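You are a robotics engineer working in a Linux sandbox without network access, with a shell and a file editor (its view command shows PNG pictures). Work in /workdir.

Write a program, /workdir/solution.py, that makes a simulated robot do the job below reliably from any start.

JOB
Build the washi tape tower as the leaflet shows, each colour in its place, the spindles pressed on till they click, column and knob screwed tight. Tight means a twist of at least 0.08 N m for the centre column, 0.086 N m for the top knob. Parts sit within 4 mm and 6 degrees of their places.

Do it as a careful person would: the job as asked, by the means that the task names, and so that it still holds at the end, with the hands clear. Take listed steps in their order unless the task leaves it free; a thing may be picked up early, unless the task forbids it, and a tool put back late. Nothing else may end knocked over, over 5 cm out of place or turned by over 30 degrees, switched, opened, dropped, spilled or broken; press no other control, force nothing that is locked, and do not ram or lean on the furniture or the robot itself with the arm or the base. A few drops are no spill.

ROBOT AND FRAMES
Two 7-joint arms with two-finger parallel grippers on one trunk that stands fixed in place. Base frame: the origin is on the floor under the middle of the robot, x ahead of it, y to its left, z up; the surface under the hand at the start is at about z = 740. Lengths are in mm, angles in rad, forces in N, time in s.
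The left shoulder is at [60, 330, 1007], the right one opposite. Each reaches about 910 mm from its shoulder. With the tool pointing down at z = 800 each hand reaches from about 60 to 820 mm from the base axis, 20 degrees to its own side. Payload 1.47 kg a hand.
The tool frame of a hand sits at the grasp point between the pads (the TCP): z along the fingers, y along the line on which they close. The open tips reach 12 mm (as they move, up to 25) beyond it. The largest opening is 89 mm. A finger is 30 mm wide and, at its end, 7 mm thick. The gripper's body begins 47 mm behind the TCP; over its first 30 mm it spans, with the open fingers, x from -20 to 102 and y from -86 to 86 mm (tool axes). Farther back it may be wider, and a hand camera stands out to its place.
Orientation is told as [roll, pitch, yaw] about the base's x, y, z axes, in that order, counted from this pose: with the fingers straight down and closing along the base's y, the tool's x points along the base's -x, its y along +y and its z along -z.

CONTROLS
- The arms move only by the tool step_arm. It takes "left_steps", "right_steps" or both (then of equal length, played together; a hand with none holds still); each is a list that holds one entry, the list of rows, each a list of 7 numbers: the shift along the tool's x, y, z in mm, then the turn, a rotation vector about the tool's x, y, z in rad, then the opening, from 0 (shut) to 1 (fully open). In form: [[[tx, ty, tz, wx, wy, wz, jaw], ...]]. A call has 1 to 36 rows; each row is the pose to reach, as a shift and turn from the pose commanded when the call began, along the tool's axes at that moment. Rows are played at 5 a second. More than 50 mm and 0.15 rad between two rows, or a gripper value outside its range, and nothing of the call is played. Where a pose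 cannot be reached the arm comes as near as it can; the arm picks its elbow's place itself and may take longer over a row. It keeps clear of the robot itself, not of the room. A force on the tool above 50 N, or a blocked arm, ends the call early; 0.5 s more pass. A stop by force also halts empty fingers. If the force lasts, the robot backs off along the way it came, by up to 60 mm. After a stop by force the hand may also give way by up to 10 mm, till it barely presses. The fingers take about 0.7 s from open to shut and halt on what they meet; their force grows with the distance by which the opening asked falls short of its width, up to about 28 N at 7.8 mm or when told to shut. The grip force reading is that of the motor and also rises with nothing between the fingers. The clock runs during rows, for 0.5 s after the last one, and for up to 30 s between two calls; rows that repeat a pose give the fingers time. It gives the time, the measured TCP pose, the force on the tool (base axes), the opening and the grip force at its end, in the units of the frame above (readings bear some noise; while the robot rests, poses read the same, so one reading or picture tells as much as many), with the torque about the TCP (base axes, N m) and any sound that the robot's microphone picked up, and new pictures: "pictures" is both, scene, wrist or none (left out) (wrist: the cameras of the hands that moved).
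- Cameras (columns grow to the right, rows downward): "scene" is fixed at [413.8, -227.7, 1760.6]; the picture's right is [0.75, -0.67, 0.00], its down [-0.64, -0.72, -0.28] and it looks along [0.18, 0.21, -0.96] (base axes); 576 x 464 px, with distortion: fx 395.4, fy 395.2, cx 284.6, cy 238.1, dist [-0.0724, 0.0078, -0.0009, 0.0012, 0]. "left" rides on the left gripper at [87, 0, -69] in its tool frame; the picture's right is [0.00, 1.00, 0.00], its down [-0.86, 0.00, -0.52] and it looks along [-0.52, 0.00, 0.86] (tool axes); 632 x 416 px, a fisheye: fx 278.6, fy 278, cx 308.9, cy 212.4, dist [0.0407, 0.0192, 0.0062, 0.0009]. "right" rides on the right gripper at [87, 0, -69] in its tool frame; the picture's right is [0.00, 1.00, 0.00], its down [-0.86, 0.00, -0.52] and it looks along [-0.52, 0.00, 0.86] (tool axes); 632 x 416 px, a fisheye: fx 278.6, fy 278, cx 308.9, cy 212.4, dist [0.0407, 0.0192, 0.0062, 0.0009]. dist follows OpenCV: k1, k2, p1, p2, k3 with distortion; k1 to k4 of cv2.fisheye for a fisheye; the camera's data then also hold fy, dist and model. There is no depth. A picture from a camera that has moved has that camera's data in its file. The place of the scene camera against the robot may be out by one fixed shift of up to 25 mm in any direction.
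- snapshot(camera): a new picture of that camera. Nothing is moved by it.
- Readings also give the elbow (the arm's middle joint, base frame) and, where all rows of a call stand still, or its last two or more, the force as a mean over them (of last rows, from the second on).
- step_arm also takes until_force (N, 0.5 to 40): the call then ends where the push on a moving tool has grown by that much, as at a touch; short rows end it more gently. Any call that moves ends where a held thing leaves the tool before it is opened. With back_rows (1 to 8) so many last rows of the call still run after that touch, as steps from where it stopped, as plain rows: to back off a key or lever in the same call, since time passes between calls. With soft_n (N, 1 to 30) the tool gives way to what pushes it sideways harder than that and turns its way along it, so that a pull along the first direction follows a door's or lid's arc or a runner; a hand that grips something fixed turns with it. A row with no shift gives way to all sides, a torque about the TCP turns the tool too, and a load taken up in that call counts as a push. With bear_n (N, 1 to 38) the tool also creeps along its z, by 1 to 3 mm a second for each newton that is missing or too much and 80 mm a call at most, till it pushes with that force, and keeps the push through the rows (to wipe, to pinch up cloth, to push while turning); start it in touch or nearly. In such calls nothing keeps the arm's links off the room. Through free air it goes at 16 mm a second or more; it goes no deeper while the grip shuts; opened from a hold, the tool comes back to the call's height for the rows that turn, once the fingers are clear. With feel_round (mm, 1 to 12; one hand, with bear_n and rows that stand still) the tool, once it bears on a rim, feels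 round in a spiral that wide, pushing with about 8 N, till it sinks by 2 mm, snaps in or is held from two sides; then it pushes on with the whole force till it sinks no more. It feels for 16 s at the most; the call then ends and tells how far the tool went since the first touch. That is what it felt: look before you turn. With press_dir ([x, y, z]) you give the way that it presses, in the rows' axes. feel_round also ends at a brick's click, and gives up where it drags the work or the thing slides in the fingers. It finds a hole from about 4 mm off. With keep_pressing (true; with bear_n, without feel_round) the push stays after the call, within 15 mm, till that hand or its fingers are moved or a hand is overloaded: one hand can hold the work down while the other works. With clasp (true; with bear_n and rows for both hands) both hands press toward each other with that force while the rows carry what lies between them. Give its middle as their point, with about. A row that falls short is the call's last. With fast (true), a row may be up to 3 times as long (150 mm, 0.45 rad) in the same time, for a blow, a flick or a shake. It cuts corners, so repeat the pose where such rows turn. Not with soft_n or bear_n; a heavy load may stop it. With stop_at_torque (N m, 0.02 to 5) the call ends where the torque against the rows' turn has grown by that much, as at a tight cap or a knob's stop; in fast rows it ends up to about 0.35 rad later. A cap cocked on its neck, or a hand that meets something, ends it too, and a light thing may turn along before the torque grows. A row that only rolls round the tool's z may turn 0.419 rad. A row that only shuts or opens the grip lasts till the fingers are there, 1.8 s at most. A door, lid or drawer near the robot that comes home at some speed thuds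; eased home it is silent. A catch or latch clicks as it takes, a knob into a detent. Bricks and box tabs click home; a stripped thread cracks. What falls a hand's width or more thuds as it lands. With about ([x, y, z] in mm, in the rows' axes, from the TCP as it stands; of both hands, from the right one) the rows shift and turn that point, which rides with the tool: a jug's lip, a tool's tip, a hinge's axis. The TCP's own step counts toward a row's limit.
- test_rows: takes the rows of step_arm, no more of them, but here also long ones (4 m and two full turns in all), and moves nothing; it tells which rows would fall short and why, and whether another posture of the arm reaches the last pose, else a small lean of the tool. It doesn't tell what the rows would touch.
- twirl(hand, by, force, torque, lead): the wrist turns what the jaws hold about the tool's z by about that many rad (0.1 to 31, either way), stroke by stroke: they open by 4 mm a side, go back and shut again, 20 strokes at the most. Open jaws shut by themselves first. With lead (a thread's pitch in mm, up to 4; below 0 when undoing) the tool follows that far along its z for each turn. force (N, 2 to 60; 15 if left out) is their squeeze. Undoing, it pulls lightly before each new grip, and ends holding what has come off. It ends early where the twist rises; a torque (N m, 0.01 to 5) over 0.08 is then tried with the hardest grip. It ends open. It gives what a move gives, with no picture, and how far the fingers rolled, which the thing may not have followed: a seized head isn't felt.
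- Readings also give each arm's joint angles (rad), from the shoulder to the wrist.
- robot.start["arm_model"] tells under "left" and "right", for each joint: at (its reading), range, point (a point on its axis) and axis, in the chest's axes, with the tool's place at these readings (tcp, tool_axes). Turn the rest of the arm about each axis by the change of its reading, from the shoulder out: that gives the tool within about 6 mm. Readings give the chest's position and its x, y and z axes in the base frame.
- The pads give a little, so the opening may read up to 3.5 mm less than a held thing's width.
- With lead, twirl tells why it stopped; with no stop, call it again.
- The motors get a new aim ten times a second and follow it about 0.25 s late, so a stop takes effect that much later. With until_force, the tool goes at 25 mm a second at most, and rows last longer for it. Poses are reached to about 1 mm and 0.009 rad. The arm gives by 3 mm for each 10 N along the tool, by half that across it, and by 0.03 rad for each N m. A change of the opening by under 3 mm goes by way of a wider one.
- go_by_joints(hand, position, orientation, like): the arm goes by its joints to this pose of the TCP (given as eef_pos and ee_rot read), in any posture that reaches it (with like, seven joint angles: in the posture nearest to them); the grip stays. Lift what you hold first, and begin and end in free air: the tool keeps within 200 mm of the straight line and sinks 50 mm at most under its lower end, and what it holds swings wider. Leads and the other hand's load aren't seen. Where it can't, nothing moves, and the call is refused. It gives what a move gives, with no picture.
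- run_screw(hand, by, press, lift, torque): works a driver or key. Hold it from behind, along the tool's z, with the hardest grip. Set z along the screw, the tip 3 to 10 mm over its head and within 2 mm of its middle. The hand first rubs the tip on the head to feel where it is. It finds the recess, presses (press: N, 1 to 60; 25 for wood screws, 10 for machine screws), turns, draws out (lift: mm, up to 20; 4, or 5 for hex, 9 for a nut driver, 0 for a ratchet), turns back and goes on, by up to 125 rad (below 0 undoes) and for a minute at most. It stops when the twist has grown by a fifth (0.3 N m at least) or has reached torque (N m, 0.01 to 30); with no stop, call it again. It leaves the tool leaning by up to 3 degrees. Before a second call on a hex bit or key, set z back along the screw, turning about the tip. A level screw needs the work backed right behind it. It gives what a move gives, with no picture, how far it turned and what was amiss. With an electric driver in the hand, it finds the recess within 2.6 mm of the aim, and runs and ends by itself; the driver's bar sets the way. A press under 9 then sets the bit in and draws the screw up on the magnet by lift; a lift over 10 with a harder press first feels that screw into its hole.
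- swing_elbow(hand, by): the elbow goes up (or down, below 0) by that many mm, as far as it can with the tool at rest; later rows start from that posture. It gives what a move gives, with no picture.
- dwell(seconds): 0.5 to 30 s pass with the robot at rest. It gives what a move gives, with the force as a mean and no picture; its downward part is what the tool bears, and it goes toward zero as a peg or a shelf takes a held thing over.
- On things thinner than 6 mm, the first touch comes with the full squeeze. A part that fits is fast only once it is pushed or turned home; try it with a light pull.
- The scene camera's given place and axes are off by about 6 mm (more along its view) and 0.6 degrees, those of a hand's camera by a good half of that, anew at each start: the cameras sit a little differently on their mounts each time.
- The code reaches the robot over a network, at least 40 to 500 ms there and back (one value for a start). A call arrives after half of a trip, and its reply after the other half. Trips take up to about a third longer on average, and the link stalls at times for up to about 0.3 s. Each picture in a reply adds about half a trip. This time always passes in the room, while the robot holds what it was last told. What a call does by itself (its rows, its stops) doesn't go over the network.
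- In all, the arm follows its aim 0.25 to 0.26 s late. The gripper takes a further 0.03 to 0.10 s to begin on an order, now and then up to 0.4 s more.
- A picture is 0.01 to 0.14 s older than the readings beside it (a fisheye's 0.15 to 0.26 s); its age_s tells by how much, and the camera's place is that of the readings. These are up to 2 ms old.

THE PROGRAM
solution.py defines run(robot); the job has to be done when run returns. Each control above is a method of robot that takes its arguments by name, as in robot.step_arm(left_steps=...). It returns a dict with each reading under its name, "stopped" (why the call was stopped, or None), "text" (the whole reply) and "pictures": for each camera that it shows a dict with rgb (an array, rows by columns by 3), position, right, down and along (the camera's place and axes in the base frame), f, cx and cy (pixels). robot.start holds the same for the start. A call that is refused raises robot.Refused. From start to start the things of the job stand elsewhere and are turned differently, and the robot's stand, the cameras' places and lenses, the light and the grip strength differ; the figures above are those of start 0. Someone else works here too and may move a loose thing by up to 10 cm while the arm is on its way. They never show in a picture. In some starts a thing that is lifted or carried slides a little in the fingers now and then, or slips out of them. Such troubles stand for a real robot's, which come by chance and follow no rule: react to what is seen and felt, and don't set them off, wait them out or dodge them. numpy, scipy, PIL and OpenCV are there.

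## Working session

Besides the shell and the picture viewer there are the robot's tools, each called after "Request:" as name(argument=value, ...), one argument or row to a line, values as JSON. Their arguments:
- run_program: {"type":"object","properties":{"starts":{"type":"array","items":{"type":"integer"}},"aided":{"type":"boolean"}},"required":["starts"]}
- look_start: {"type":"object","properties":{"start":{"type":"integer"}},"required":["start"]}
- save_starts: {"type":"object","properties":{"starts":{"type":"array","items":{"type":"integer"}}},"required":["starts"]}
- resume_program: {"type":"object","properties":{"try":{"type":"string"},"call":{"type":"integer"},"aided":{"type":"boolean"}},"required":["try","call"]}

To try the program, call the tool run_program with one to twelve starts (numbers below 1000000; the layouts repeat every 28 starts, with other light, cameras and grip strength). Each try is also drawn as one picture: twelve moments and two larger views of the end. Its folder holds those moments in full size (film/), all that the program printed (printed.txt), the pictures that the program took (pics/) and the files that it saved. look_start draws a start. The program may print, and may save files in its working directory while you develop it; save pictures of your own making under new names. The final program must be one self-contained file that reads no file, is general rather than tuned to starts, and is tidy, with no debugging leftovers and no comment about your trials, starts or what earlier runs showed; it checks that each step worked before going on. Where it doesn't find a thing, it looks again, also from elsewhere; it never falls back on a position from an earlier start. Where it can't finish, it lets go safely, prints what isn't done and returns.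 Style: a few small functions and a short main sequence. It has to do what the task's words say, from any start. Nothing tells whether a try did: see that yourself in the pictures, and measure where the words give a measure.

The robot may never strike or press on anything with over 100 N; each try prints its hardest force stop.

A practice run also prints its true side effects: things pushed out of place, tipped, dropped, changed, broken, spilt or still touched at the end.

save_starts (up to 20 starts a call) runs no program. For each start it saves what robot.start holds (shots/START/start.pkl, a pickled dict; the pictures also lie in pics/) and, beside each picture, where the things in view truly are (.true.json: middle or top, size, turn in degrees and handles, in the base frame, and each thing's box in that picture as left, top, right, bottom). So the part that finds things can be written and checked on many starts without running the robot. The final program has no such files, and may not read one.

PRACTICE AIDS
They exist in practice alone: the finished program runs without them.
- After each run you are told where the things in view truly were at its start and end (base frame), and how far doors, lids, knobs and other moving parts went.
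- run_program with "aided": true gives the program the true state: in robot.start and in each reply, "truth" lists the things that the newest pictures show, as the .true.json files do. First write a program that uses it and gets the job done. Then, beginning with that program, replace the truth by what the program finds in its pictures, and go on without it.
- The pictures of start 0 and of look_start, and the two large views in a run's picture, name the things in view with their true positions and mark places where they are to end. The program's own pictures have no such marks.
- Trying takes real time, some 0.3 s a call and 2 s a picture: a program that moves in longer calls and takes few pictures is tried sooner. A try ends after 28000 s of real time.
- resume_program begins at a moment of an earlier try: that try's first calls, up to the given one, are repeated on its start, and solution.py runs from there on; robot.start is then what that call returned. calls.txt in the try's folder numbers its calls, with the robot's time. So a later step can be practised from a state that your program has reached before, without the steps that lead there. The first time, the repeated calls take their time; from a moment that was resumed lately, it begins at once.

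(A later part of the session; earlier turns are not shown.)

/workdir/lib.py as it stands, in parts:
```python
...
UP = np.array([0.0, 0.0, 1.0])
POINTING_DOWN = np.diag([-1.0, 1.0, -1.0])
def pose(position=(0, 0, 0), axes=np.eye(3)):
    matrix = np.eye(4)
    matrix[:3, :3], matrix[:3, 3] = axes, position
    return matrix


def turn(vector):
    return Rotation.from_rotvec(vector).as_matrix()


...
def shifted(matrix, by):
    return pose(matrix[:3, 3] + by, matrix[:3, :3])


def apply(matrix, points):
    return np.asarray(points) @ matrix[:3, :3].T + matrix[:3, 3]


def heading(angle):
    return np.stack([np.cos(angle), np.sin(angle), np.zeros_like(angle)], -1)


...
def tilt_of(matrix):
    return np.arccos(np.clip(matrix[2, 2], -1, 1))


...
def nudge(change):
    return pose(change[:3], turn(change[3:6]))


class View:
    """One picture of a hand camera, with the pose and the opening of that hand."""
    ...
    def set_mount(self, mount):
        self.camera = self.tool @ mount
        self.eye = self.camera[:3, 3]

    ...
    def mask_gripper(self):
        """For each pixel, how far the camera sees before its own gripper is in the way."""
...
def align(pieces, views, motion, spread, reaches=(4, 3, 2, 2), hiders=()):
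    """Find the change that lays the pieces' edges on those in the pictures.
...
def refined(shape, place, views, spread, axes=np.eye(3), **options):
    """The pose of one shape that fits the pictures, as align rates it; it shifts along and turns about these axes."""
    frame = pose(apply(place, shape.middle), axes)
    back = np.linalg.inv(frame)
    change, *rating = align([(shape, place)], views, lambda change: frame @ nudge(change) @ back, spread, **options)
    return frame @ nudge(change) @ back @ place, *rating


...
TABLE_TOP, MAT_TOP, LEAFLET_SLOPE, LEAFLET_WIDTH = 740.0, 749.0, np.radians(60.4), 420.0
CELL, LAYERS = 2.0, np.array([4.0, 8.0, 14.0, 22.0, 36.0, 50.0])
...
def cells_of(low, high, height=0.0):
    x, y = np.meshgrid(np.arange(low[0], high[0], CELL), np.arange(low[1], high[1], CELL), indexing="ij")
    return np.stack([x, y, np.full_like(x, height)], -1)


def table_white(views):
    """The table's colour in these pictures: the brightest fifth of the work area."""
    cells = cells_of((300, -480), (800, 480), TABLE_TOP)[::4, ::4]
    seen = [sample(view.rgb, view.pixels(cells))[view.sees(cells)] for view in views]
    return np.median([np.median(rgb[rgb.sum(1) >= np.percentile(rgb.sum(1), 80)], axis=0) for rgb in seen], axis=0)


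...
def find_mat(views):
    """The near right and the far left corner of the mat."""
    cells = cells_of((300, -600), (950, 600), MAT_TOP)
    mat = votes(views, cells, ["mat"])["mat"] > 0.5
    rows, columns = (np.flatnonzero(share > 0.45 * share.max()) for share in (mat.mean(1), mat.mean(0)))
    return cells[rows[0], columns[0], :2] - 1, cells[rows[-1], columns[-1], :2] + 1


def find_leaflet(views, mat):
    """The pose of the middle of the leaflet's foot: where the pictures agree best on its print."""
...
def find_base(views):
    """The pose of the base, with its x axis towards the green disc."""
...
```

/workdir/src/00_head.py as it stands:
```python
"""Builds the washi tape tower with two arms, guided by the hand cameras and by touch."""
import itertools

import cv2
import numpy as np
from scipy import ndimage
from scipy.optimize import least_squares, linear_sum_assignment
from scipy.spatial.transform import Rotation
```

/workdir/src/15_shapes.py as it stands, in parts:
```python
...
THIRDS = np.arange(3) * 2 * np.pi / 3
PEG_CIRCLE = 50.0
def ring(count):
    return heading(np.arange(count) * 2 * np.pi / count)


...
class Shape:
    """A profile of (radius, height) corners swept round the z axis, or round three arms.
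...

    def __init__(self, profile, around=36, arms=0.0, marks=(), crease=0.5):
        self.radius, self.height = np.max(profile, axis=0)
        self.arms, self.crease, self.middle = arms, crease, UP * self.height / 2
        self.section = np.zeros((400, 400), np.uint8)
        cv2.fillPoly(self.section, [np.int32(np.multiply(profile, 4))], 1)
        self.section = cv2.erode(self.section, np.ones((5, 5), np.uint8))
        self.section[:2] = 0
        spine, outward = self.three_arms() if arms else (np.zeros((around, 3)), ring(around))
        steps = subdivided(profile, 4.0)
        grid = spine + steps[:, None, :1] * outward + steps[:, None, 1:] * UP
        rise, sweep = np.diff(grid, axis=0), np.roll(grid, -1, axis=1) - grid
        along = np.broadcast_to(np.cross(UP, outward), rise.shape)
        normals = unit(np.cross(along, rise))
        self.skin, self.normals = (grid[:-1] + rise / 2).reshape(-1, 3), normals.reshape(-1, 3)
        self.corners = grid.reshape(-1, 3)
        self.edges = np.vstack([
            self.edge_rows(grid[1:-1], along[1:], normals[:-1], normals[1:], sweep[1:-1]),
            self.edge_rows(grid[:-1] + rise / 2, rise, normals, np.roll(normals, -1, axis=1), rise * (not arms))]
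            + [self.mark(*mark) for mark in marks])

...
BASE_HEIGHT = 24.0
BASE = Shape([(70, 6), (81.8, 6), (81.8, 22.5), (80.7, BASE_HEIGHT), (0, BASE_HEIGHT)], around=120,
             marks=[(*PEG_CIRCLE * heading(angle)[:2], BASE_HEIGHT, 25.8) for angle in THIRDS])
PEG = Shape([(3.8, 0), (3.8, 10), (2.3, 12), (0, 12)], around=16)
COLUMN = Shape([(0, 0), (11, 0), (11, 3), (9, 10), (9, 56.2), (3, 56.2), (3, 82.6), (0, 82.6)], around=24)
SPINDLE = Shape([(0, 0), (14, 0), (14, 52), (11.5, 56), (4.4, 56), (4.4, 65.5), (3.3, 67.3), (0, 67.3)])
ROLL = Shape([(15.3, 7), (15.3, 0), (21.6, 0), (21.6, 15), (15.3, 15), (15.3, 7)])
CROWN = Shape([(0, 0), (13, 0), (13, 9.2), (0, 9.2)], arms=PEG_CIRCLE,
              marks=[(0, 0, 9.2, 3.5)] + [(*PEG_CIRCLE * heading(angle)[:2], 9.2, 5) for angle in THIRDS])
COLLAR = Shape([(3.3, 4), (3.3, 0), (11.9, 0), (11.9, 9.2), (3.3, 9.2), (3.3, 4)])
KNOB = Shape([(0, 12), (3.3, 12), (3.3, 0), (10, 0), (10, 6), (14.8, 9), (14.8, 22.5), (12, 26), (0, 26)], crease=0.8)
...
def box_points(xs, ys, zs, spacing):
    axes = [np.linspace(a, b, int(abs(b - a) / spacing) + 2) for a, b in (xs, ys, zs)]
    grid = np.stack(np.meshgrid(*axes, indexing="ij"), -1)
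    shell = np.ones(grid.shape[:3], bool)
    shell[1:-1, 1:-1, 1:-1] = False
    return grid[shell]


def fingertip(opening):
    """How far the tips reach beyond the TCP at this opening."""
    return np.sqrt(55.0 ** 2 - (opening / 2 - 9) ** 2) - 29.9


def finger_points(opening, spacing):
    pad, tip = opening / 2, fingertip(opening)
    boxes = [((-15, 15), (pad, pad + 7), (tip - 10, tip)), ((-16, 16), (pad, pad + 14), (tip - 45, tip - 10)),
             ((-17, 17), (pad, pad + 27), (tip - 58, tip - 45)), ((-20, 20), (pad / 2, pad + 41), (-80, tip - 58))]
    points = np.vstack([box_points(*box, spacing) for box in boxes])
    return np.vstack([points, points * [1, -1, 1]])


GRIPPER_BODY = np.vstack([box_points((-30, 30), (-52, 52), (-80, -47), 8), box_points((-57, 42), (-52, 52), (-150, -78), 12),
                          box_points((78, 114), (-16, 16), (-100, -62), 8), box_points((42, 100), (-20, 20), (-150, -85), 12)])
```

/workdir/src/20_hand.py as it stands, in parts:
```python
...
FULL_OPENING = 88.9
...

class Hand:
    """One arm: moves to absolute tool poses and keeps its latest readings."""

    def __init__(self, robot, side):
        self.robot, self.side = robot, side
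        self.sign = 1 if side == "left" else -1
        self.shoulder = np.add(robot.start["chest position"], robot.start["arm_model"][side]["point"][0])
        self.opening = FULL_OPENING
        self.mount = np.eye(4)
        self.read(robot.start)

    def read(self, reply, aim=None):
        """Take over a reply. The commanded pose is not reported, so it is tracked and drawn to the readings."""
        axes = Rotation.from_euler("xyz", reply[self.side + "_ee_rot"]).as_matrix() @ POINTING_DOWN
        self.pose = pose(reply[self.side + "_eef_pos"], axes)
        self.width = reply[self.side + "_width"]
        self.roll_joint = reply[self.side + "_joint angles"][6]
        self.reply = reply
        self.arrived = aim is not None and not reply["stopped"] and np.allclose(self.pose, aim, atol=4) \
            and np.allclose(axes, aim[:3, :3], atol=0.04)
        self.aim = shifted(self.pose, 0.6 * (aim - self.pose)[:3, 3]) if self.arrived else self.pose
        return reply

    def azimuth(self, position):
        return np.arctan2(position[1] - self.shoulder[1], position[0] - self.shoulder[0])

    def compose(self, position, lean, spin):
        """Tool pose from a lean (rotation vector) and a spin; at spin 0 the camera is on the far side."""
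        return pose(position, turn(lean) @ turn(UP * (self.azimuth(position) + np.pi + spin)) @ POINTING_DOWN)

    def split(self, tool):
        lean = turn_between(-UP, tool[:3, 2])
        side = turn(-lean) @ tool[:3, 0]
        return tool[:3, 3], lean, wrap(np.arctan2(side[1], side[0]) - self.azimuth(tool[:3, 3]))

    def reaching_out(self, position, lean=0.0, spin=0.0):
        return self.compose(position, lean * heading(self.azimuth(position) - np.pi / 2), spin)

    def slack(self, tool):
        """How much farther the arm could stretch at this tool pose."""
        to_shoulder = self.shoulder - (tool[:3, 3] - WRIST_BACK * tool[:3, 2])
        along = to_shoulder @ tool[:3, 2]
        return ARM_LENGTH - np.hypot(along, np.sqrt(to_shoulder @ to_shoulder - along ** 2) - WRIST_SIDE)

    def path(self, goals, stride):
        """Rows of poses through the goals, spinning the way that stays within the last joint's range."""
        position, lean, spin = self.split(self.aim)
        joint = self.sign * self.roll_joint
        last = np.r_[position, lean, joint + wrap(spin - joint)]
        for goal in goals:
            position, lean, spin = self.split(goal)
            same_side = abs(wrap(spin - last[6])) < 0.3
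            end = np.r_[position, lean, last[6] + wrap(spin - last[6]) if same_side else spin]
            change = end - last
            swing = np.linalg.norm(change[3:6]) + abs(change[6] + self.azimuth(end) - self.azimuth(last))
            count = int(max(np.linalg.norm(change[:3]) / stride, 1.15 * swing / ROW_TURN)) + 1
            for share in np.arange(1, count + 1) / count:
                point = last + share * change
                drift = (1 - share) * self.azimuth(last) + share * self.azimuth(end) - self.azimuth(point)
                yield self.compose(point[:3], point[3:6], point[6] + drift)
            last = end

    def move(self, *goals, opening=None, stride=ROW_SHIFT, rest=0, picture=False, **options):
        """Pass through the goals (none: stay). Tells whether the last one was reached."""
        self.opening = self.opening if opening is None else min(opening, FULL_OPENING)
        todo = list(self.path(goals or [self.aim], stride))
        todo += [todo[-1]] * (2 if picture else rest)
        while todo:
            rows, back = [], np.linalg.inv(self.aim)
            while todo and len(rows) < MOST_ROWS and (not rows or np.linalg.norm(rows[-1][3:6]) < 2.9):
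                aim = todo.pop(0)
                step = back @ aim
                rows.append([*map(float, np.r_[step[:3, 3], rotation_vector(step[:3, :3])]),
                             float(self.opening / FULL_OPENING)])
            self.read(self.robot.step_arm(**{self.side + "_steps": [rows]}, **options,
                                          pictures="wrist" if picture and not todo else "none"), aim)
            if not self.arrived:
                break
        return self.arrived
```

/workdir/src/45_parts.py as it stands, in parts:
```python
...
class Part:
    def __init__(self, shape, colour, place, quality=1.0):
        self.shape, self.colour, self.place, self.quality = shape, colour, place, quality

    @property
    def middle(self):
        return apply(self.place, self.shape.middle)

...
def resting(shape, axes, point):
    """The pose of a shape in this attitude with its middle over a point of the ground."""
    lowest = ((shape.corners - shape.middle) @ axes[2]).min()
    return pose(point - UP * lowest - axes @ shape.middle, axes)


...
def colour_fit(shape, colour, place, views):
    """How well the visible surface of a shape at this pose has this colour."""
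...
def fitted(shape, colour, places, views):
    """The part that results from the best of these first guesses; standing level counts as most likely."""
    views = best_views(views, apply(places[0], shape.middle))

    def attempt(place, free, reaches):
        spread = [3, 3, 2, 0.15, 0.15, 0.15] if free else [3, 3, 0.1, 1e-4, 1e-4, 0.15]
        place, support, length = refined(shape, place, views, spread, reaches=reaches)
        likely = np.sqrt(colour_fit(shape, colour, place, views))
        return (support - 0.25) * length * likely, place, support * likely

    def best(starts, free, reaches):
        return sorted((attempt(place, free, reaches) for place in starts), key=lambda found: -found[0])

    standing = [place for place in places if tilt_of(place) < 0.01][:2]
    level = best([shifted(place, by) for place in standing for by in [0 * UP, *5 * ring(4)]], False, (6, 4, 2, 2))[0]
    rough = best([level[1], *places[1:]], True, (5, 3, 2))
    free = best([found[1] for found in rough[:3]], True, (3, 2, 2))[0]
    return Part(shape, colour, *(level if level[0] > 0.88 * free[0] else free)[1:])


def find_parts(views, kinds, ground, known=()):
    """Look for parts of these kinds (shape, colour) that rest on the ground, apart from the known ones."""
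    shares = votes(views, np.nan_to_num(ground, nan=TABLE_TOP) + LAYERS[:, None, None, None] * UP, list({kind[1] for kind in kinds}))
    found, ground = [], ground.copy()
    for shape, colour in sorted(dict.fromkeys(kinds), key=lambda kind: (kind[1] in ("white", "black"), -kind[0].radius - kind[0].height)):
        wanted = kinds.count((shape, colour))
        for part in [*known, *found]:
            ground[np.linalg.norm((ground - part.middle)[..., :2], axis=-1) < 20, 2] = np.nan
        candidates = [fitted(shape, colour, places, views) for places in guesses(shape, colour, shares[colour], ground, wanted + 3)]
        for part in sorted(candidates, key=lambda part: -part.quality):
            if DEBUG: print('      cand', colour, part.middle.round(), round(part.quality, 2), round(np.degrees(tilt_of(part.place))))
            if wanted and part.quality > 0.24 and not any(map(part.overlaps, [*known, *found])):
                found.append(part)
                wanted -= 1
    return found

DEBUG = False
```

```bash
cd /workdir && for r in 003 004 005; do echo == $r; cut -c1-170 runs/${r}_start0/printed.txt | head -40; done
```

```text
== 003
['Refused', 'start']
[{'name': 'tower base', 'centre': [632.0, -39.0, 767.0], 'size': [164.0, 164.0, 36.0], 'yaw': -90.0, 'tilt': 0, 'foot_top_z': [749.0, 784.0]}, {'name': 'new washi roll', 
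time_s: 2.4
left_eef_pos: [409.1, 216.8, 1034.3]
left_ee_rot: [0.0, 0.0, 0.002]
left_force: [0.4, 1.4, 0.8]
left_mean force: [-0.46, -0.24, -0.15]
left_moment: [-0.01, 0.02, -0.04]
left_width: 88.7
left_grasp_force: 0.0
left_joint angles: [0.656, -0.398, -0.288, 2.222, -0.113, 1.306, -2.721]
left_elbow: [16.3, 383.2, 1295.7]
right_eef_pos: [702.2, -80.2, 998.0]
right_ee_rot: [0.0, -0.4, 0.005]
right_force: [0.0, 0.8, 0.4]
right_mean force: [0.89, 0.42, -0.19]
right_moment: [0.03, 0.01, -0.02]
right_width: 88.8
right_grasp_force: 0.0
right_joint angles: [1.037, 0.635, -0.864, 1.433, 0.421, 0.901, -2.978]
right_elbow: [195.4, -176.9, 1224.5]
right joints allow a turn about the tool's z of: [6.283, -0.175]
chest position: [-0.1, -0.1, 1007.0]
chest axes: [[1.0, 0.0, 0.0], [0.0, 1.0, 0.0], [0.0, 0.0, 1.0]]
time_s: 4.5
left_eef_pos: [409.0, 216.7, 1034.3]
left_ee_rot: [0.0, 0.0, 0.002]
left_force: [1.3, 0.4, 0.3]
left_moment: [-0.02, 0.03, 0.02]
left_width: 88.7
left_grasp_force: 0.0
left_joint angles: [0.656, -0.398, -0.288, 2.222, -0.113, 1.306, -2.721]
left_elbow: [16.3, 383.2, 1295.7]
right_eef_pos: [793.5, -5.3, 984.7]
right_ee_rot: [0.003, -0.494, -0.004]
right_force: [0.0, -0.2, -0.4]
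right_moment: [0.04, 0.0, 0.04]
right_width: 88.8
right_grasp_force: 0.1
right_joint angles: [0.585, 1.203, -0.674, 0.346, 0.44, 1.203, -2.742]
== 004
over t=3.0 p=[475.9, -211.7, 899.3] r=[0.002, 0.003, -1.571] F=[0.5, 0.1, 0.6] M=[0.0, 0.05, 0.02] w=45.3 g=0.0 stop=None []
over t=3.7 p=[475.9, -208.0, 900.1] r=[-0.003, -0.003, -1.569] F=[0.3, -0.5, 0.7] M=[0.02, 0.0, 0.02] w=45.3 g=0.1 stop=None []
down t=5.5 p=[475.3, -210.7, 805.6] r=[-0.002, 0.002, -1.569] F=[-0.2, 0.4, -0.1] M=[0.01, 0.0, 0.03] w=45.3 g=0.1 stop=None []
grip t=6.7 p=[475.3, -210.7, 805.7] r=[-0.002, 0.002, -1.569] F=[1.5, -0.8, 0.3] M=[0.02, 0.01, 0.03] w=18.2 g=28.5 stop=None []
lift t=7.7 p=[474.7, -211.8, 896.4] r=[0.004, 0.0, -1.571] F=[0.0, -0.8, 0.6] M=[0.01, 0.01, -0.01] w=18.2 g=28.5 stop=None []
mv t=9.4 p=[634.0, -37.7, 878.9] r=[-0.001, -0.002, -1.571] F=[-0.3, 0.4, -0.1] M=[0.04, 0.04, -0.02] w=18.2 g=27.8 stop=None []
mv t=10.9 p=[631.2, -38.1, 849.8] r=[0.0, -0.002, -1.571] F=[-0.2, 0.2, 0.0] M=[-0.04, -0.02, 0.0] w=17.7 g=27.6 stop=None []
mv t=12.5 p=[631.7, -39.9, 844.6] r=[0.0, -0.002, -1.571] F=[-0.3, -0.4, -0.3] M=[0.03, -0.01, -0.02] w=17.7 g=28.3 stop=None []
touch t=14.7 p=[631.9, -39.5, 832.4] r=[0.0, -0.002, -1.571] F=[0.4, -0.4, -0.2] M=[-0.01, 0.0, 0.01] w=17.7 g=27.9 stop=stopped in row 8 (right hand): the force on the t
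[([632.0, -39.0, 817.0], -157.0, 0, [776.0, 859.0])] [([632.0, -39.0, 767.0], -90.0, 0, [749.0, 784.0])]
feel t=31.9 p=[628.4, -43.4, 831.6] r=[0.005, 0.005, -1.56] F=[4.0, 2.5, 5.6] M=[0.1, -0.14, 0.0] w=17.7 g=27.3 stop=None ['the right tool went since the first touch: [-3
[([628.0, -42.0, 817.0], -163.0, 0, [776.0, 859.0])] [([629.0, -42.0, 767.0], -89.0, 0, [749.0, 784.0])]
twirl t=69.5 p=[627.9, -42.3, 830.0] r=[0.018, -0.014, 2.147] F=[-0.4, 0.3, -0.7] M=[-0.02, -0.01, 0.02] w=26.6 g=0.0 stop=None ['fingers rolled: 12.008', 'strokes: 5']
[([628.0, -42.0, 815.0], -131.0, 0, [774.0, 857.0])] [([628.0, -42.0, 767.0], -89.0, 0, [749.0, 784.0])]
twirl t=104.1 p=[628.2, -42.7, 829.3] r=[-0.005, -0.026, 2.866] F=[0.7, -0.3, 0.4] M=[-0.04, -0.01, 0.02] w=26.6 g=0.1 stop=the twist at the wrist rose to the torque aske
[([628.0, -42.0, 814.0], -151.0, 0, [773.0, 856.0])] [([628.0, -42.0, 767.0], -89.0, 0, [749.0, 784.0])]
twirl t=115.2 p=[628.2, -42.6, 829.3] r=[-0.003, -0.026, 2.836] F=[0.0, 0.0, -0.5] M=[0.02, -0.03, 0.05] w=26.6 g=0.1 stop=the twist at the wrist rose to the torque asked
[([628.0, -42.0, 814.0], -153.0, 0, [773.0, 856.0])] [([628.0, -42.0, 767.0], -89.0, 0, [749.0, 784.0])]
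twirl t=126.0 p=[628.2, -42.6, 829.3] r=[-0.002, -0.026, 2.826] F=[0.4, -0.5, 0.2] M=[-0.06, -0.04, 0.01] w=26.6 g=0.1 stop=the twist at the wrist rose to the torque aske
[([628.0, -42.0, 814.0], -153.0, 0, [773.0, 856.0])] [([628.0, -42.0, 767.0], -89.0, 0, [749.0, 784.0])]
up t=128.0 p=[628.2, -42.4, 910.0] r=[-0.002, -0.026, 2.826] F=[0.1, -0.3, -1.1] M=[0.03, -0.02, -0.01] w=50.4 g=0.0 stop=None []
== 005
0.13 114.8 [-0.002, -0.026, 2.798] ['chest axes: [[1.0, 0.0, 0.0], [0.0, 1.0, 0.0], [0.0, 0.0, 1.0]]', 'fingers rolled: 0.035', 'strokes: 2', 'stopped: the twist at the w
[([628.0, -42.0, 814.0], -155.0, 0, [773.0, 856.0])] [([628.0, -42.0, 767.0], -89.0, 0, [749.0, 784.0])]
0.16 125.2 [0.0, -0.026, 2.728] ['chest axes: [[1.0, 0.0, 0.0], [0.0, 1.0, 0.0], [0.0, 0.0, 1.0]]', 'fingers rolled: 0.035', 'strokes: 2', 'stopped: the twist at the wris
[([628.0, -42.0, 814.0], -157.0, 0, [773.0, 856.0])] [([628.0, -42.0, 767.0], -89.0, 0, [749.0, 784.0])]
0.2 136.1 [0.0, -0.026, 2.67] ['chest axes: [[1.0, 0.0, 0.0], [0.0, 1.0, 0.0], [0.0, 0.0, 1.0]]', 'fingers rolled: 0.017', 'strokes: 2', 'stopped: the twist at the wrist 
[([628.0, -42.0, 814.0], -157.0, 0, [773.0, 856.0])] [([628.0, -42.0, 767.0], -89.0, 0, [749.0, 784.0])]
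0.25 144.3 [0.028, -0.005, 1.176] ['chest position: [-0.1, -0.1, 1007.0]', 'chest axes: [[1.0, 0.0, 0.0], [0.0, 1.0, 0.0], [0.0, 0.0, 1.0]]', 'fingers rolled: 1.501', 'st
[([628.0, -42.0, 814.0], -157.0, 0, [773.0, 856.0])] [([628.0, -42.0, 767.0], -89.0, 0, [749.0, 784.0])]
0.3 158.4 [0.007, 0.005, 0.73] ['chest position: [-0.1, -0.1, 1007.0]', 'chest axes: [[1.0, 0.0, 0.0], [0.0, 1.0, 0.0], [0.0, 0.0, 1.0]]', 'fingers rolled: 1.501', 'strok
[([628.0, -42.0, 814.0], -157.0, 0, [773.0, 856.0])] [([628.0, -42.0, 767.0], -89.0, 0, [749.0, 784.0])]
0.4 177.7 [0.002, -0.005, 1.323] ['chest position: [-0.1, -0.1, 1007.0]', 'chest axes: [[1.0, 0.0, 0.0], [0.0, 1.0, 0.0], [0.0, 0.0, 1.0]]', 'fingers rolled: 1.501', 'str
[([627.0, -43.0, 814.0], -157.0, 0, [773.0, 856.0])] [([627.0, -43.0, 767.0], -89.0, 0, [749.0, 784.0])]
0.6 190.7 [0.004, 0.0, 0.876] ['chest position: [-0.1, -0.1, 1007.0]', 'chest axes: [[1.0, 0.0, 0.0], [0.0, 1.0, 0.0], [0.0, 0.0, 1.0]]', 'fingers rolled: 1.501', 'stroke
[([627.0, -43.0, 814.0], -157.0, 0, [773.0, 856.0])] [([627.0, -43.0, 767.0], -89.0, 0, [749.0, 784.0])]
(-100, 0, 0) [[1.0, 1.9, 1.9], [0.8, 1.9, 1.6], [0.9, 1.9, 1.7]] [0.004, 0.0, 0.876]
(0, -100, 0) [[-1.6, 0.4, -1.3], [-1.6, 0.4, -1.3], [-1.6, 0.4, -1.3]] [0.004, 0.0, 0.876]
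(0, 0, -50) [[-0.5, -0.3, -0.5], [-0.6, -0.1, -0.2], [-0.6, -0.1, -0.3]] [0.004, 0.0, 0.876]
(3, 0, 0) [[0.5, -0.4, 0.0], [0.4, -0.3, 0.0], [0.4, -0.3, 0.0]] [0.004, 0.0, 0.876]
(0, 3, 0) [[0.0, -1.4, -0.4], [0.0, -1.3, -0.3], [0.0, -1.3, -0.3]] [0.004, 0.0, 0.876]
(-1, 0, 0) [[0.2, -0.4, -0.2], [0.2, -0.3, -0.2], [0.2, -0.4, -0.2]] [0.004, 0.0, 0.876]
(0, -1, 0) [[0.0, 1.0, 0.0], [0.0, 1.0, 0.0], [0.0, 1.0, 0.0]] [0.004, 0.0, 0.876]
(0.5, 0.5, 0) [[0.4, -0.6, 0.1], [0.4, -0.6, 0.2], [0.4, -0.6, 0.2]] [0.004, 0.0, 0.876]
(50, 50, 50) [[-1.8, -2.3, 1.7], [-2.5, -1.7, 1.5], [-2.4, -1.7, 1.4]] [0.004, 0.0, 0.876]
```

```bash
cd /workdir && python - <<'E'
s=open('src/20_hand.py').read()
s=s.replace('''class Hand:
    """One arm: moves to absolute tool poses and keeps its latest readings."""
''','''class Setback(Exception):
    """A step did not go as it should; the message tells how."""


class Hand:
    """One arm: moves to absolute tool poses and keeps its latest readings."""
''')
s=s.replace('''        self.opening = FULL_OPENING
        self.mount = np.eye(4)
        self.read(robot.start)
''','''        self.opening, self.load, self.white = FULL_OPENING, None, None
        self.read(robot.start)
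        lens = robot.start["pictures"][side]
        axes = Rotation.from_matrix(np.column_stack([lens["right"], lens["down"], lens["along"]])).as_matrix()
        self.mount = np.linalg.inv(self.pose) @ pose(lens["position"], axes)
''')
s=s.replace('''        self.roll_joint = reply[self.side + "_joint angles"][6]
''','''        self.joints = reply[self.side + "_joint angles"]
''')
s=s.replace("joint = self.sign * self.roll_joint","joint = self.sign * self.joints[6]")
s=s.replace("(2 if picture else rest)","(4 if picture else rest)")
s+='''
    def settle(self, goal):
        """Go to a pose, and make up for what the joints' coarse steps leave over."""
        self.move(goal)
        for _ in range(3):
            miss = (goal - self.pose)[:3, 3] * [1, 1, 0]
            if self.arrived and np.linalg.norm(miss) > 0.45:
                self.move(shifted(self.aim, 0.7 * miss))
        return self.arrived

    def spin_like(self, goal):
        """Take on the goal's spin in place. Going by the joints also brings a drifted elbow back upright."""
        position, lean, _ = self.split(self.aim)
        spin = self.split(goal)[2]
        if abs(spin - self.sign * self.joints[6]) > 0.6 or abs(self.joints[2]) > 0.3:
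            goal = self.compose(position, lean, spin)
            angles = Rotation.from_matrix(goal[:3, :3] @ POINTING_DOWN).as_euler("xyz")
            posture = [-self.sign * self.azimuth(position), 0.2, 0, 1.8, 0, 1.0, self.sign * spin]
            with contextlib.suppress(self.robot.Refused):
                self.read(self.robot.go_by_joints(hand=self.side, position=position.tolist(), orientation=angles.tolist(),
                                                  like=[float(angle) for angle in posture]), goal)

    def raised(self, tool, height):
        """The pose at this height above a tool pose, drawn in as far as the arm's length asks."""
        tool = shifted(tool, UP * max(height - tool[2, 3], 0))
        return shifted(tool, 1.3 * min(self.slack(tool) - 3, 0) * heading(self.azimuth(tool[:3, 3])))

    def travel(self, goal, height, **options):
        """Rise to this height, spin, and cross over to the point above the goal."""
        if self.aim[2, 3] < height - 3:
            self.move(self.raised(self.aim, height))
        self.spin_like(goal)
        if not self.move(self.raised(goal, height), **options):
            raise Setback(f"the {self.side} hand did not get across")

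    def look(self, goal=None, height=0.0, **options):
        """Travel above the goal (none: stay) and take a picture."""
        if goal is None:
            self.move(picture=True)
        else:
            self.travel(goal, height, picture=True, **options)
        return View(self.reply["pictures"][self.side], self)

    def park(self):
        self.travel(self.reaching_out([380, self.sign * 330, 990]), 930)

    def can_reach(self, tool):
        """Whether the arm gets to this pose and above it, clear of its joints' limits and of the other, parked arm."""
        position, lean, spin = self.split(tool)
        sideways = abs(lean @ heading(self.azimuth(position)))
        return (np.linalg.norm(lean) < 0.88 and abs(spin) < 2.7 - 0.7 * sideways
                and self.sign * self.azimuth(position) > -0.85 and self.slack(tool) > 8
                and self.slack(shifted(tool, UP * (905 - position[2]))) > 4)
'''
open('src/20_hand.py','w').write(s)
s=open('src/00_head.py').read()
s=s.replace("import itertools\n","import contextlib\nimport itertools\n").replace("from scipy.optimize import least_squares, linear_sum_assignment\n","")
open('src/00_head.py','w').write(s)

s=open('src/45_parts.py').read()
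s=s.replace('''    def __init__(self, shape, colour, place, quality=1.0):
        self.shape, self.colour, self.place, self.quality = shape, colour, place, quality
''','''    """A shape of some colour at a pose; for a part that was found, how well and in which views."""

    def __init__(self, shape, colour, place, quality=1.0, views=()):
        self.shape, self.colour, self.place, self.quality, self.views = shape, colour, place, quality, views

    def moved(self, by):
        return Part(self.shape, self.colour, by @ self.place)

    @property
    def piece(self):
        return self.shape, self.place
''')
s=s.replace("else free)[1:])","else free)[1:], views)")
s=s.replace("def find_parts(views, kinds, ground, known=()):","def find_parts(views, kinds, ground, known=(), least=0.26):").replace("part.quality > 0.24","part.quality > least")
s=s.replace("            if DEBUG: print('      cand', colour, part.middle.round(), round(part.quality, 2), round(np.degrees(tilt_of(part.place))))\n","").replace("\nDEBUG = False\n","")
open('src/45_parts.py','w').write(s)

s=open('src/15_shapes.py').read()
s=s.replace("def __init__(self, profile, around=36,","def __init__(self, name, profile, around=36,")
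s=s.replace("        self.radius, self.height = np.max(profile, axis=0)\n","        self.name, (self.radius, self.height) = name, np.max(profile, axis=0)\n")
for n in 'BASE PEG COLUMN SPINDLE ROLL CROWN COLLAR KNOB'.split():
    s=s.replace(f"{n} = Shape([",f'{n} = Shape("{n.lower()}", [')
s=s.replace("box_points((42, 100), (-20, 20), (-150, -85), 12)])","box_points((42, 100), (-20, 20), (-150, -85), 12),\n                          box_points((-55, 55), (-55, 55), (-310, -150), 30)])")
open('src/15_shapes.py','w').write(s)
E
cat > src/50_bench.py <<'E'
# ---------------------------------------------------------------- the work place

STACKS = {"purple": ("purple", "pink", "black"), "green": ("green", "white", "blue"), "red": ("red", "orange", "yellow")}
PEG_PLACES = {disc: pose(PEG_CIRCLE * heading(angle) + UP * BASE_HEIGHT) for disc, angle in zip(("green", "purple", "red"), THIRDS)}
STEPS = ([Part(COLUMN, "dark wood", pose(UP * BASE_HEIGHT))]
         + [Part(SPINDLE, "light wood", PEG_PLACES[disc]) for disc in STACKS]
         + [Part(ROLL, STACKS[disc][level], shifted(PEG_PLACES[disc], UP * level * ROLL.height))
            for level in range(3) for disc in STACKS]
         + [Part(CROWN, "dark wood", pose(UP * 80.1)), Part(COLLAR, "brass", pose(UP * 89.3)),
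            Part(KNOB, "dark wood", pose(UP * 98.5))])
SURVEY = (((480, 340, 1000), 0.25), ((690, 330, 980), 0.5), ((660, 90, 980), 0.5), ((480, 90, 1000), 0.25))
MAP_LOW, MAP_HIGH = np.array([100, -750]), np.array([1150, 750])
LEVEL_SPREAD = [5, 5, 0.05, 1e-4, 1e-4, 0.08]


def cell_index(points):
    index = np.rint((points[..., :2] - MAP_LOW) / CELL).astype(int)
    return tuple(np.moveaxis(np.clip(index, 0, (MAP_HIGH - MAP_LOW) // int(CELL) - 1), -1, 0))


def floor_map(mat, leaflet):
    """Cells at the height of the table, the mat, the leaflet, the things behind it and the side wall."""
    cells = cells_of(MAP_LOW, MAP_HIGH, TABLE_TOP)
    sheet = apply(np.linalg.inv(leaflet), cells)
    beyond = sheet[..., 0] - 80 * (abs(sheet[..., 1]) > LEAFLET_WIDTH / 2 + 20)
    cells[..., 2] += np.maximum(beyond, 0) * np.tan(LEAFLET_SLOPE) + 1000 * (cells[..., 1] < mat[0][1] - 290)
    cells[np.all((cells[..., :2] > mat[0]) & (cells[..., :2] < mat[1]), axis=-1), 2] = MAT_TOP
    return cells


class Bench:
    """What is known of the work place: its furniture, the tower so far and the loose parts."""

    def __init__(self, robot):
        self.hands = [Hand(robot, side) for side in ("left", "right")]
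        self.built, self.loose, self.active = [], [], None
        self.base = self.mat = self.floor = None

    def use(self, hand):
        """Only one hand works at a time; the other one waits at its side."""
        if self.active not in (None, hand):
            self.active.park()
        self.active = hand
        return hand

    def tower(self):
        return [Part(BASE, "light wood", self.base)] + [step.moved(self.base) for step in self.built]

    def needed(self):
        return [step.kind for step in STEPS if step not in self.built]

    def clear_height(self):
        """The height above which nothing stands in the way."""
        return 16 + max(apply(part.place, part.shape.corners)[:, 2].max() for part in self.tower() + self.loose)

    def heights(self, without=None):
        """Maps of the highest thing over each cell, with a narrow and with a wide margin."""
        top = np.float32(self.floor[..., 2])
        pegs = [Part(PEG, "light wood", self.base @ place) for place in PEG_PLACES.values()]
        for part in self.tower() + pegs + self.loose:
            if part is not without:
                points = apply(part.place, part.shape.corners)
                np.maximum.at(top, cell_index(points), points[:, 2])
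        top = cv2.morphologyEx(top, cv2.MORPH_CLOSE, np.ones((3, 3), np.uint8))
        return [cv2.dilate(top, cv2.getStructuringElement(cv2.MORPH_ELLIPSE, (size, size))) for size in (3, 11)]

    def ground(self, low, high):
        """The cells between two corners, at the height where a part could rest, or at none."""
        low, high = np.maximum(low, self.mat[0] - (250, 290)), np.minimum(high, self.mat[1] + (130, 290))
        rows, columns = cell_index(np.array([low, high]))
        cells = self.floor[slice(*rows), slice(*columns)].copy()
        cells[..., 2] = np.where(cells[..., 2] == MAT_TOP, MAT_TOP, np.where(cells[..., 2] < 755, TABLE_TOP, np.nan))
        cells[np.linalg.norm((cells - self.base[:3, 3])[..., :2], axis=-1) < BASE.radius, 2] = MAT_TOP + BASE_HEIGHT
        return cells

    def overview(self):
        views = []
        for hand in self.hands:
            self.use(hand)
            views += [hand.look(hand.reaching_out([x, hand.sign * y, z], lean), 930, opening=FULL_OPENING)
                      for (x, y, z), lean in SURVEY]
        return views

    def get_bearings(self):
        """Find the furniture, the base and all parts, and calibrate the cameras on the way."""
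        views = self.overview()
        for hand in self.hands:
            hand.white = table_white([view for view in views if view.hand is hand])
        self.base = find_base(views)
        if self.base is None:
            raise Setback("the base is not to be seen")
        self.base = refined(BASE, self.base, views, LEVEL_SPREAD, reaches=(6, 4, 3))[0]
        for hand in reversed(self.hands):
            self.calibrate(self.use(hand), [view for view in views if view.hand is hand])
        self.mat = find_mat(views)
        self.floor = floor_map(self.mat, find_leaflet([view for view in views if view.tool[0, 3] > 600], self.mat))
        self.search_table(views)

    def calibrate(self, hand, views):
        """Find how the camera sits on the hand, from pictures of the base at different spins."""
        over = hand.raised(hand.reaching_out(self.base[:3, 3]), 1000)[:3, 3] * [1, 1, 0] + UP * 885
        views = views + [hand.look(hand.reaching_out(over, 0, spin), 885) for spin in (-2.0, 0.0, 2.0)]
        mount, base, back = hand.mount, self.base, np.linalg.inv(self.base)

        def motion(change):
            for view in views:
                view.set_mount(mount @ nudge(change[6:]))
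            return base @ nudge(change) @ back

        change, support, _ = align(self.landmarks(), views, motion, LEVEL_SPREAD + [4, 4, 4, 0.01, 0.01, 0.01],
                                   reaches=(10, 8, 5, 3, 2, 2, 2))
        if support < 0.35:
            raise Setback(f"the {hand.side} camera's pictures of the base do not agree")
        self.base, hand.mount = motion(change) @ base, mount @ nudge(change[6:])
        for view in views:
            view.mask_gripper()

    def landmarks(self):
        """The pieces of the tower that sit without play."""
        return ([part.piece for part in self.tower() if part.shape not in (ROLL, COLLAR)]
                + [(PEG, self.base @ place) for place in PEG_PLACES.values()])

    def check_tower(self, view, hiders):
        """Measure anew where the tower stands."""
        base, back = self.base, np.linalg.inv(self.base)
        hiders = hiders + [part.piece for part in self.tower() + self.loose if part.shape in (ROLL, COLLAR)]
        change, support, _ = align(self.landmarks(), [view], lambda change: base @ nudge(change) @ back, LEVEL_SPREAD,
                                   reaches=(8, 5, 3, 2, 2), hiders=hiders)
        if support < 0.3:
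            raise Setback("the tower is not where it was")
        self.base = base @ nudge(change)

    def search_table(self, views=None):
        self.loose = find_parts(views or self.overview(), self.needed(), self.ground(MAP_LOW, MAP_HIGH), self.tower())

    def search_near(self, hand, point):
        """Look from three sides at what lies round a point."""
        over = hand.raised(hand.reaching_out(point, 0.2), 960)
        views = [hand.look(hand.reaching_out(over[:3, 3], 0.2, spin), 930, opening=FULL_OPENING) for spin in (-1.2, 0.0, 1.2)]
        self.loose = [part for part in self.loose if np.abs(part.middle - point)[:2].max() > 130]
        kinds = self.needed()
        for part in self.loose:
            kinds.remove(part.kind)
        self.loose += find_parts(views, kinds, self.ground(point[:2] - 170, point[:2] + 170), self.tower() + self.loose, 0.39)

    def still_there(self, part, view):
        """Check a loose part against a close picture and measure its pose anew."""
        level = tilt_of(part.place) < 0.02
        hiders = [other.piece for other in self.tower() + self.loose
                  if other is not part and np.linalg.norm(other.middle - part.middle) < 150]
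        spread = [2, 2, 0.1, 1e-4, 1e-4, 0.05] if level else [2, 2, 1, 0.04, 0.04, 0.05]
        place, support, _ = refined(part.shape, part.place, [view], spread, reaches=(5, 3, 2, 2), hiders=hiders)
        part.quality = support * np.sqrt(colour_fit(*part.kind, place, [view]))
        if not level and np.linalg.norm((place - part.place)[:3, 3]) < 3:
            place = refined(part.shape, place, [view, view, *part.views], spread, reaches=(3, 2), hiders=hiders)[0]
        part.place = place
        return part.quality > 0.28
E
cat > src/60_plan.py <<'E'
# ---------------------------------------------------------------- planning

# For each shape: its width in the fingers, the stretch of its axis on which the pads may bear,
# the point on it that the fingers go for, and how far they reach past that point.
HOLDS = {COLUMN: (18.0, (12, 56), 43.0, 12.0), SPINDLE: (28.0, (2, 52), 42.0, 12.0), ROLL: (43.5, (0, 15), 7.5, 9.0),
         CROWN: (26.0, (0, 9.2), 4.6, 6.0), COLLAR: (23.5, (0, 9.2), 4.6, 6.0), KNOB: (29.6, (9, 22.5), 16.0, 9.0)}
TIP_MARGIN, RELEASE_GAP = 1.6, 9.0


@functools.lru_cache(None)
def gripper_points(width, gap):
    return np.vstack([finger_points(width, 6), finger_points(width + gap, 6), GRIPPER_BODY])


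def intrusion(top, tool, points):
    """How far the tool would have to rise for these of its points to clear the height map."""
    points = apply(tool, points)
    return (top[cell_index(points)] - points[:, 2]).max()


def bearing_length(shape, hold):
    """The length of the line along which the pads touch a part; hold is the tool's pose in the part's frame."""
    width, stretch, _, _ = HOLDS[shape]
    line = np.arange(*stretch, 0.5)[:, None] * UP + [25 * (shape is CROWN), 0, 0]
    x, _, z = apply(np.linalg.inv(hold), line).T
    return 0.5 * np.sum((abs(x) < 14) & (z < fingertip(width) - 0.5) & (z > -10))


def spins(shape, start=0.0):
    """The turns about its own axis that leave a shape as it was."""
    return [pose(axes=turn(UP * angle)) for angle in (THIRDS if shape is CROWN else start + np.arange(24) * np.pi / 12)]


@functools.lru_cache(None)
def holds(shape):
    """Poses of the tool in a part's frame, with the fingers closing along its y axis, and what speaks against each."""
    width, _, height, depth = HOLDS[shape]
    tips = np.array([[x, 0, fingertip(width)] for x in (-15, 15)])
    found = []
    for lean, aside, flip in itertools.product(np.arange(-15, 17) * np.pi / 16, (0, -5, 5, -10, 10), range(1 + (shape is CROWN))):
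        hold = pose((25 * (shape is CROWN), 0, height), turn([0, lean, 0]) @ turn(UP * np.pi * flip) @ POINTING_DOWN)
        hold = hold @ pose((aside, 0, depth - fingertip(width)))
        if abs(lean) < 0.9:
            hold = shifted(hold, UP * max(TIP_MARGIN - apply(hold, tips)[:, 2].min(), 0))
        found.append((hold, min(abs(lean), 1) + 0.03 * abs(aside) + 0.3 * flip))
    return found


def grasps(bench, part):
    """The ways to pick a part up, the best first, as (hand, tool pose, the part in the tool's frame, finger gap)."""
    narrow, wide = bench.heights(without=part)
    width, stretch = HOLDS[part.shape][:2]
    enough = min(stretch[1] - stretch[0] - TIP_MARGIN, 22)
    across = np.cross(part.place[:3, 2], UP) @ part.place[:3, :3]
    found = []
    for spin in spins(part.shape, np.arctan2(across[1], across[0])):
        frame = part.place @ spin
        for hold, cost in holds(part.shape) if abs(frame[2, 1]) < 0.45 else ():
            tool = frame @ hold
            for hand in [hand for hand in bench.hands if tool[2, 2] < -0.63 and hand.can_reach(tool)]:
                for gap in (18.0, 8.0):
                    rise = max(intrusion(narrow, tool, gripper_points(width, gap)) + TIP_MARGIN, 0)
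                    lifted = shifted(tool, UP * rise)
                    bearing = min(bearing_length(part.shape, np.linalg.inv(frame) @ lifted) / enough, 1)
                    crowding = np.clip(intrusion(wide, lifted, gripper_points(width, gap)), 0, 12) / 12
                    if bearing > 0.42:
                        found.append((cost + 3 * (1 - bearing) + 0.5 * crowding + 0.4 * (gap < 10) + abs(frame[2, 1])
                                      + strain(hand, lifted) + 0.15 * (hand is not bench.active),
                                      (hand, lifted, Part(*part.kind, np.linalg.inv(lifted) @ frame), gap)))
                    if rise < 0.5 and crowding == 0:
                        break
    return [grasp for _, grasp in sorted(found, key=lambda entry: entry[0])]


def strain(hand, tool):
    """What speaks against a tool pose: lean, a stretched arm, a far side and much spin."""
    position, lean, spin = hand.split(tool)
    return (0.5 * lean @ lean + 0.3 * np.exp(-hand.slack(tool) / 15) + 0.02 * spin ** 2
            + 0.3 * min(hand.sign * hand.azimuth(position), 0) ** 2)


def best_placing(hand, load, goals, maps, near):
    """Of these poses for a held part, the one that suits the hand best, coming from the tool pose near."""
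    points, found = gripper_points(HOLDS[load.shape][0], RELEASE_GAP), []
    for goal in goals:
        tool = goal @ np.linalg.inv(load.place)
        if hand.can_reach(tool) and intrusion(maps[0], tool, points) < 0.6:
            crowding = np.clip(intrusion(maps[1], tool, points), 0, 12) / 12
            found.append((strain(hand, tool) + 0.5 * crowding + 0.1 * abs(hand.split(tool)[2] - hand.split(near)[2]), goal))
    return min(found, key=lambda entry: entry[0])[1] if found else None


def seat_goals(bench, step):
    return [bench.base @ step.place @ spin for spin in spins(step.shape)]


def free_spots(bench, part):
    """Points of level ground that both hands reach well, as far as can be from other things."""
    cells = bench.floor[cell_index(cells_of((360, -140), (580, 141))[::10, ::10])].reshape(-1, 3)
    around = bench.floor[cell_index(cells[:, None] + (75 if part.shape is CROWN else 40) * ring(8))]
    cells = cells[np.ptp(around[..., 2], axis=1) == 0]
    room = np.min([np.linalg.norm((cells - other.middle)[:, :2], axis=1) - other.shape.radius - other.shape.arms
                   - 0.3 * other.shape.height for other in bench.tower() + bench.loose if other is not part], axis=0)
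    return cells[np.argsort(0.1 * abs(cells[:, 1]) - np.minimum(room, 110))[:3]]


def spare_goals(bench, part, tilts):
    """Poses for putting a part aside at one of these tilts."""
    return [resting(part.shape, turn(UP * angle) @ turn([0, tilt, 0]), spot) for spot in free_spots(bench, part)
            for tilt in tilts for angle in np.arange(16) * np.pi / 8]


def plan(bench, part, step):
    """A grasp and a goal for a part. The goal is its seat, if step names one and one grip will do.

    Otherwise it is a free spot, where the part comes to lie as nearly upright as one grip allows."""
    maps, choices = bench.heights(without=part), grasps(bench, part)
    most_lean = 0.05 if part.shape in SCREWED else 0.65
    for tilts in [None] * bool(step) + [(0,), (-np.pi / 2, np.pi / 2), (np.pi,)]:
        goals, tried = spare_goals(bench, part, tilts) if tilts else seat_goals(bench, step), set()
        for hand, tool, load, gap in choices:
            hold = np.linalg.inv(load.place)
            if not tilts and (hold[2, 2] > -np.cos(most_lean) or part.shape in SCREWED and abs(hold[0, 3]) > 1):
                continue
            key = hand, hold.round(1).tobytes()
            if key not in tried:
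                tried.add(key)
                goal = best_placing(hand, load, goals, maps, tool)
                if goal is not None:
                    return (hand, tool, load, gap), tilts
    return None, None
E
sed -i 's/^import contextlib$/import contextlib\nimport functools/' src/00_head.py
```

```text
(no output)
```

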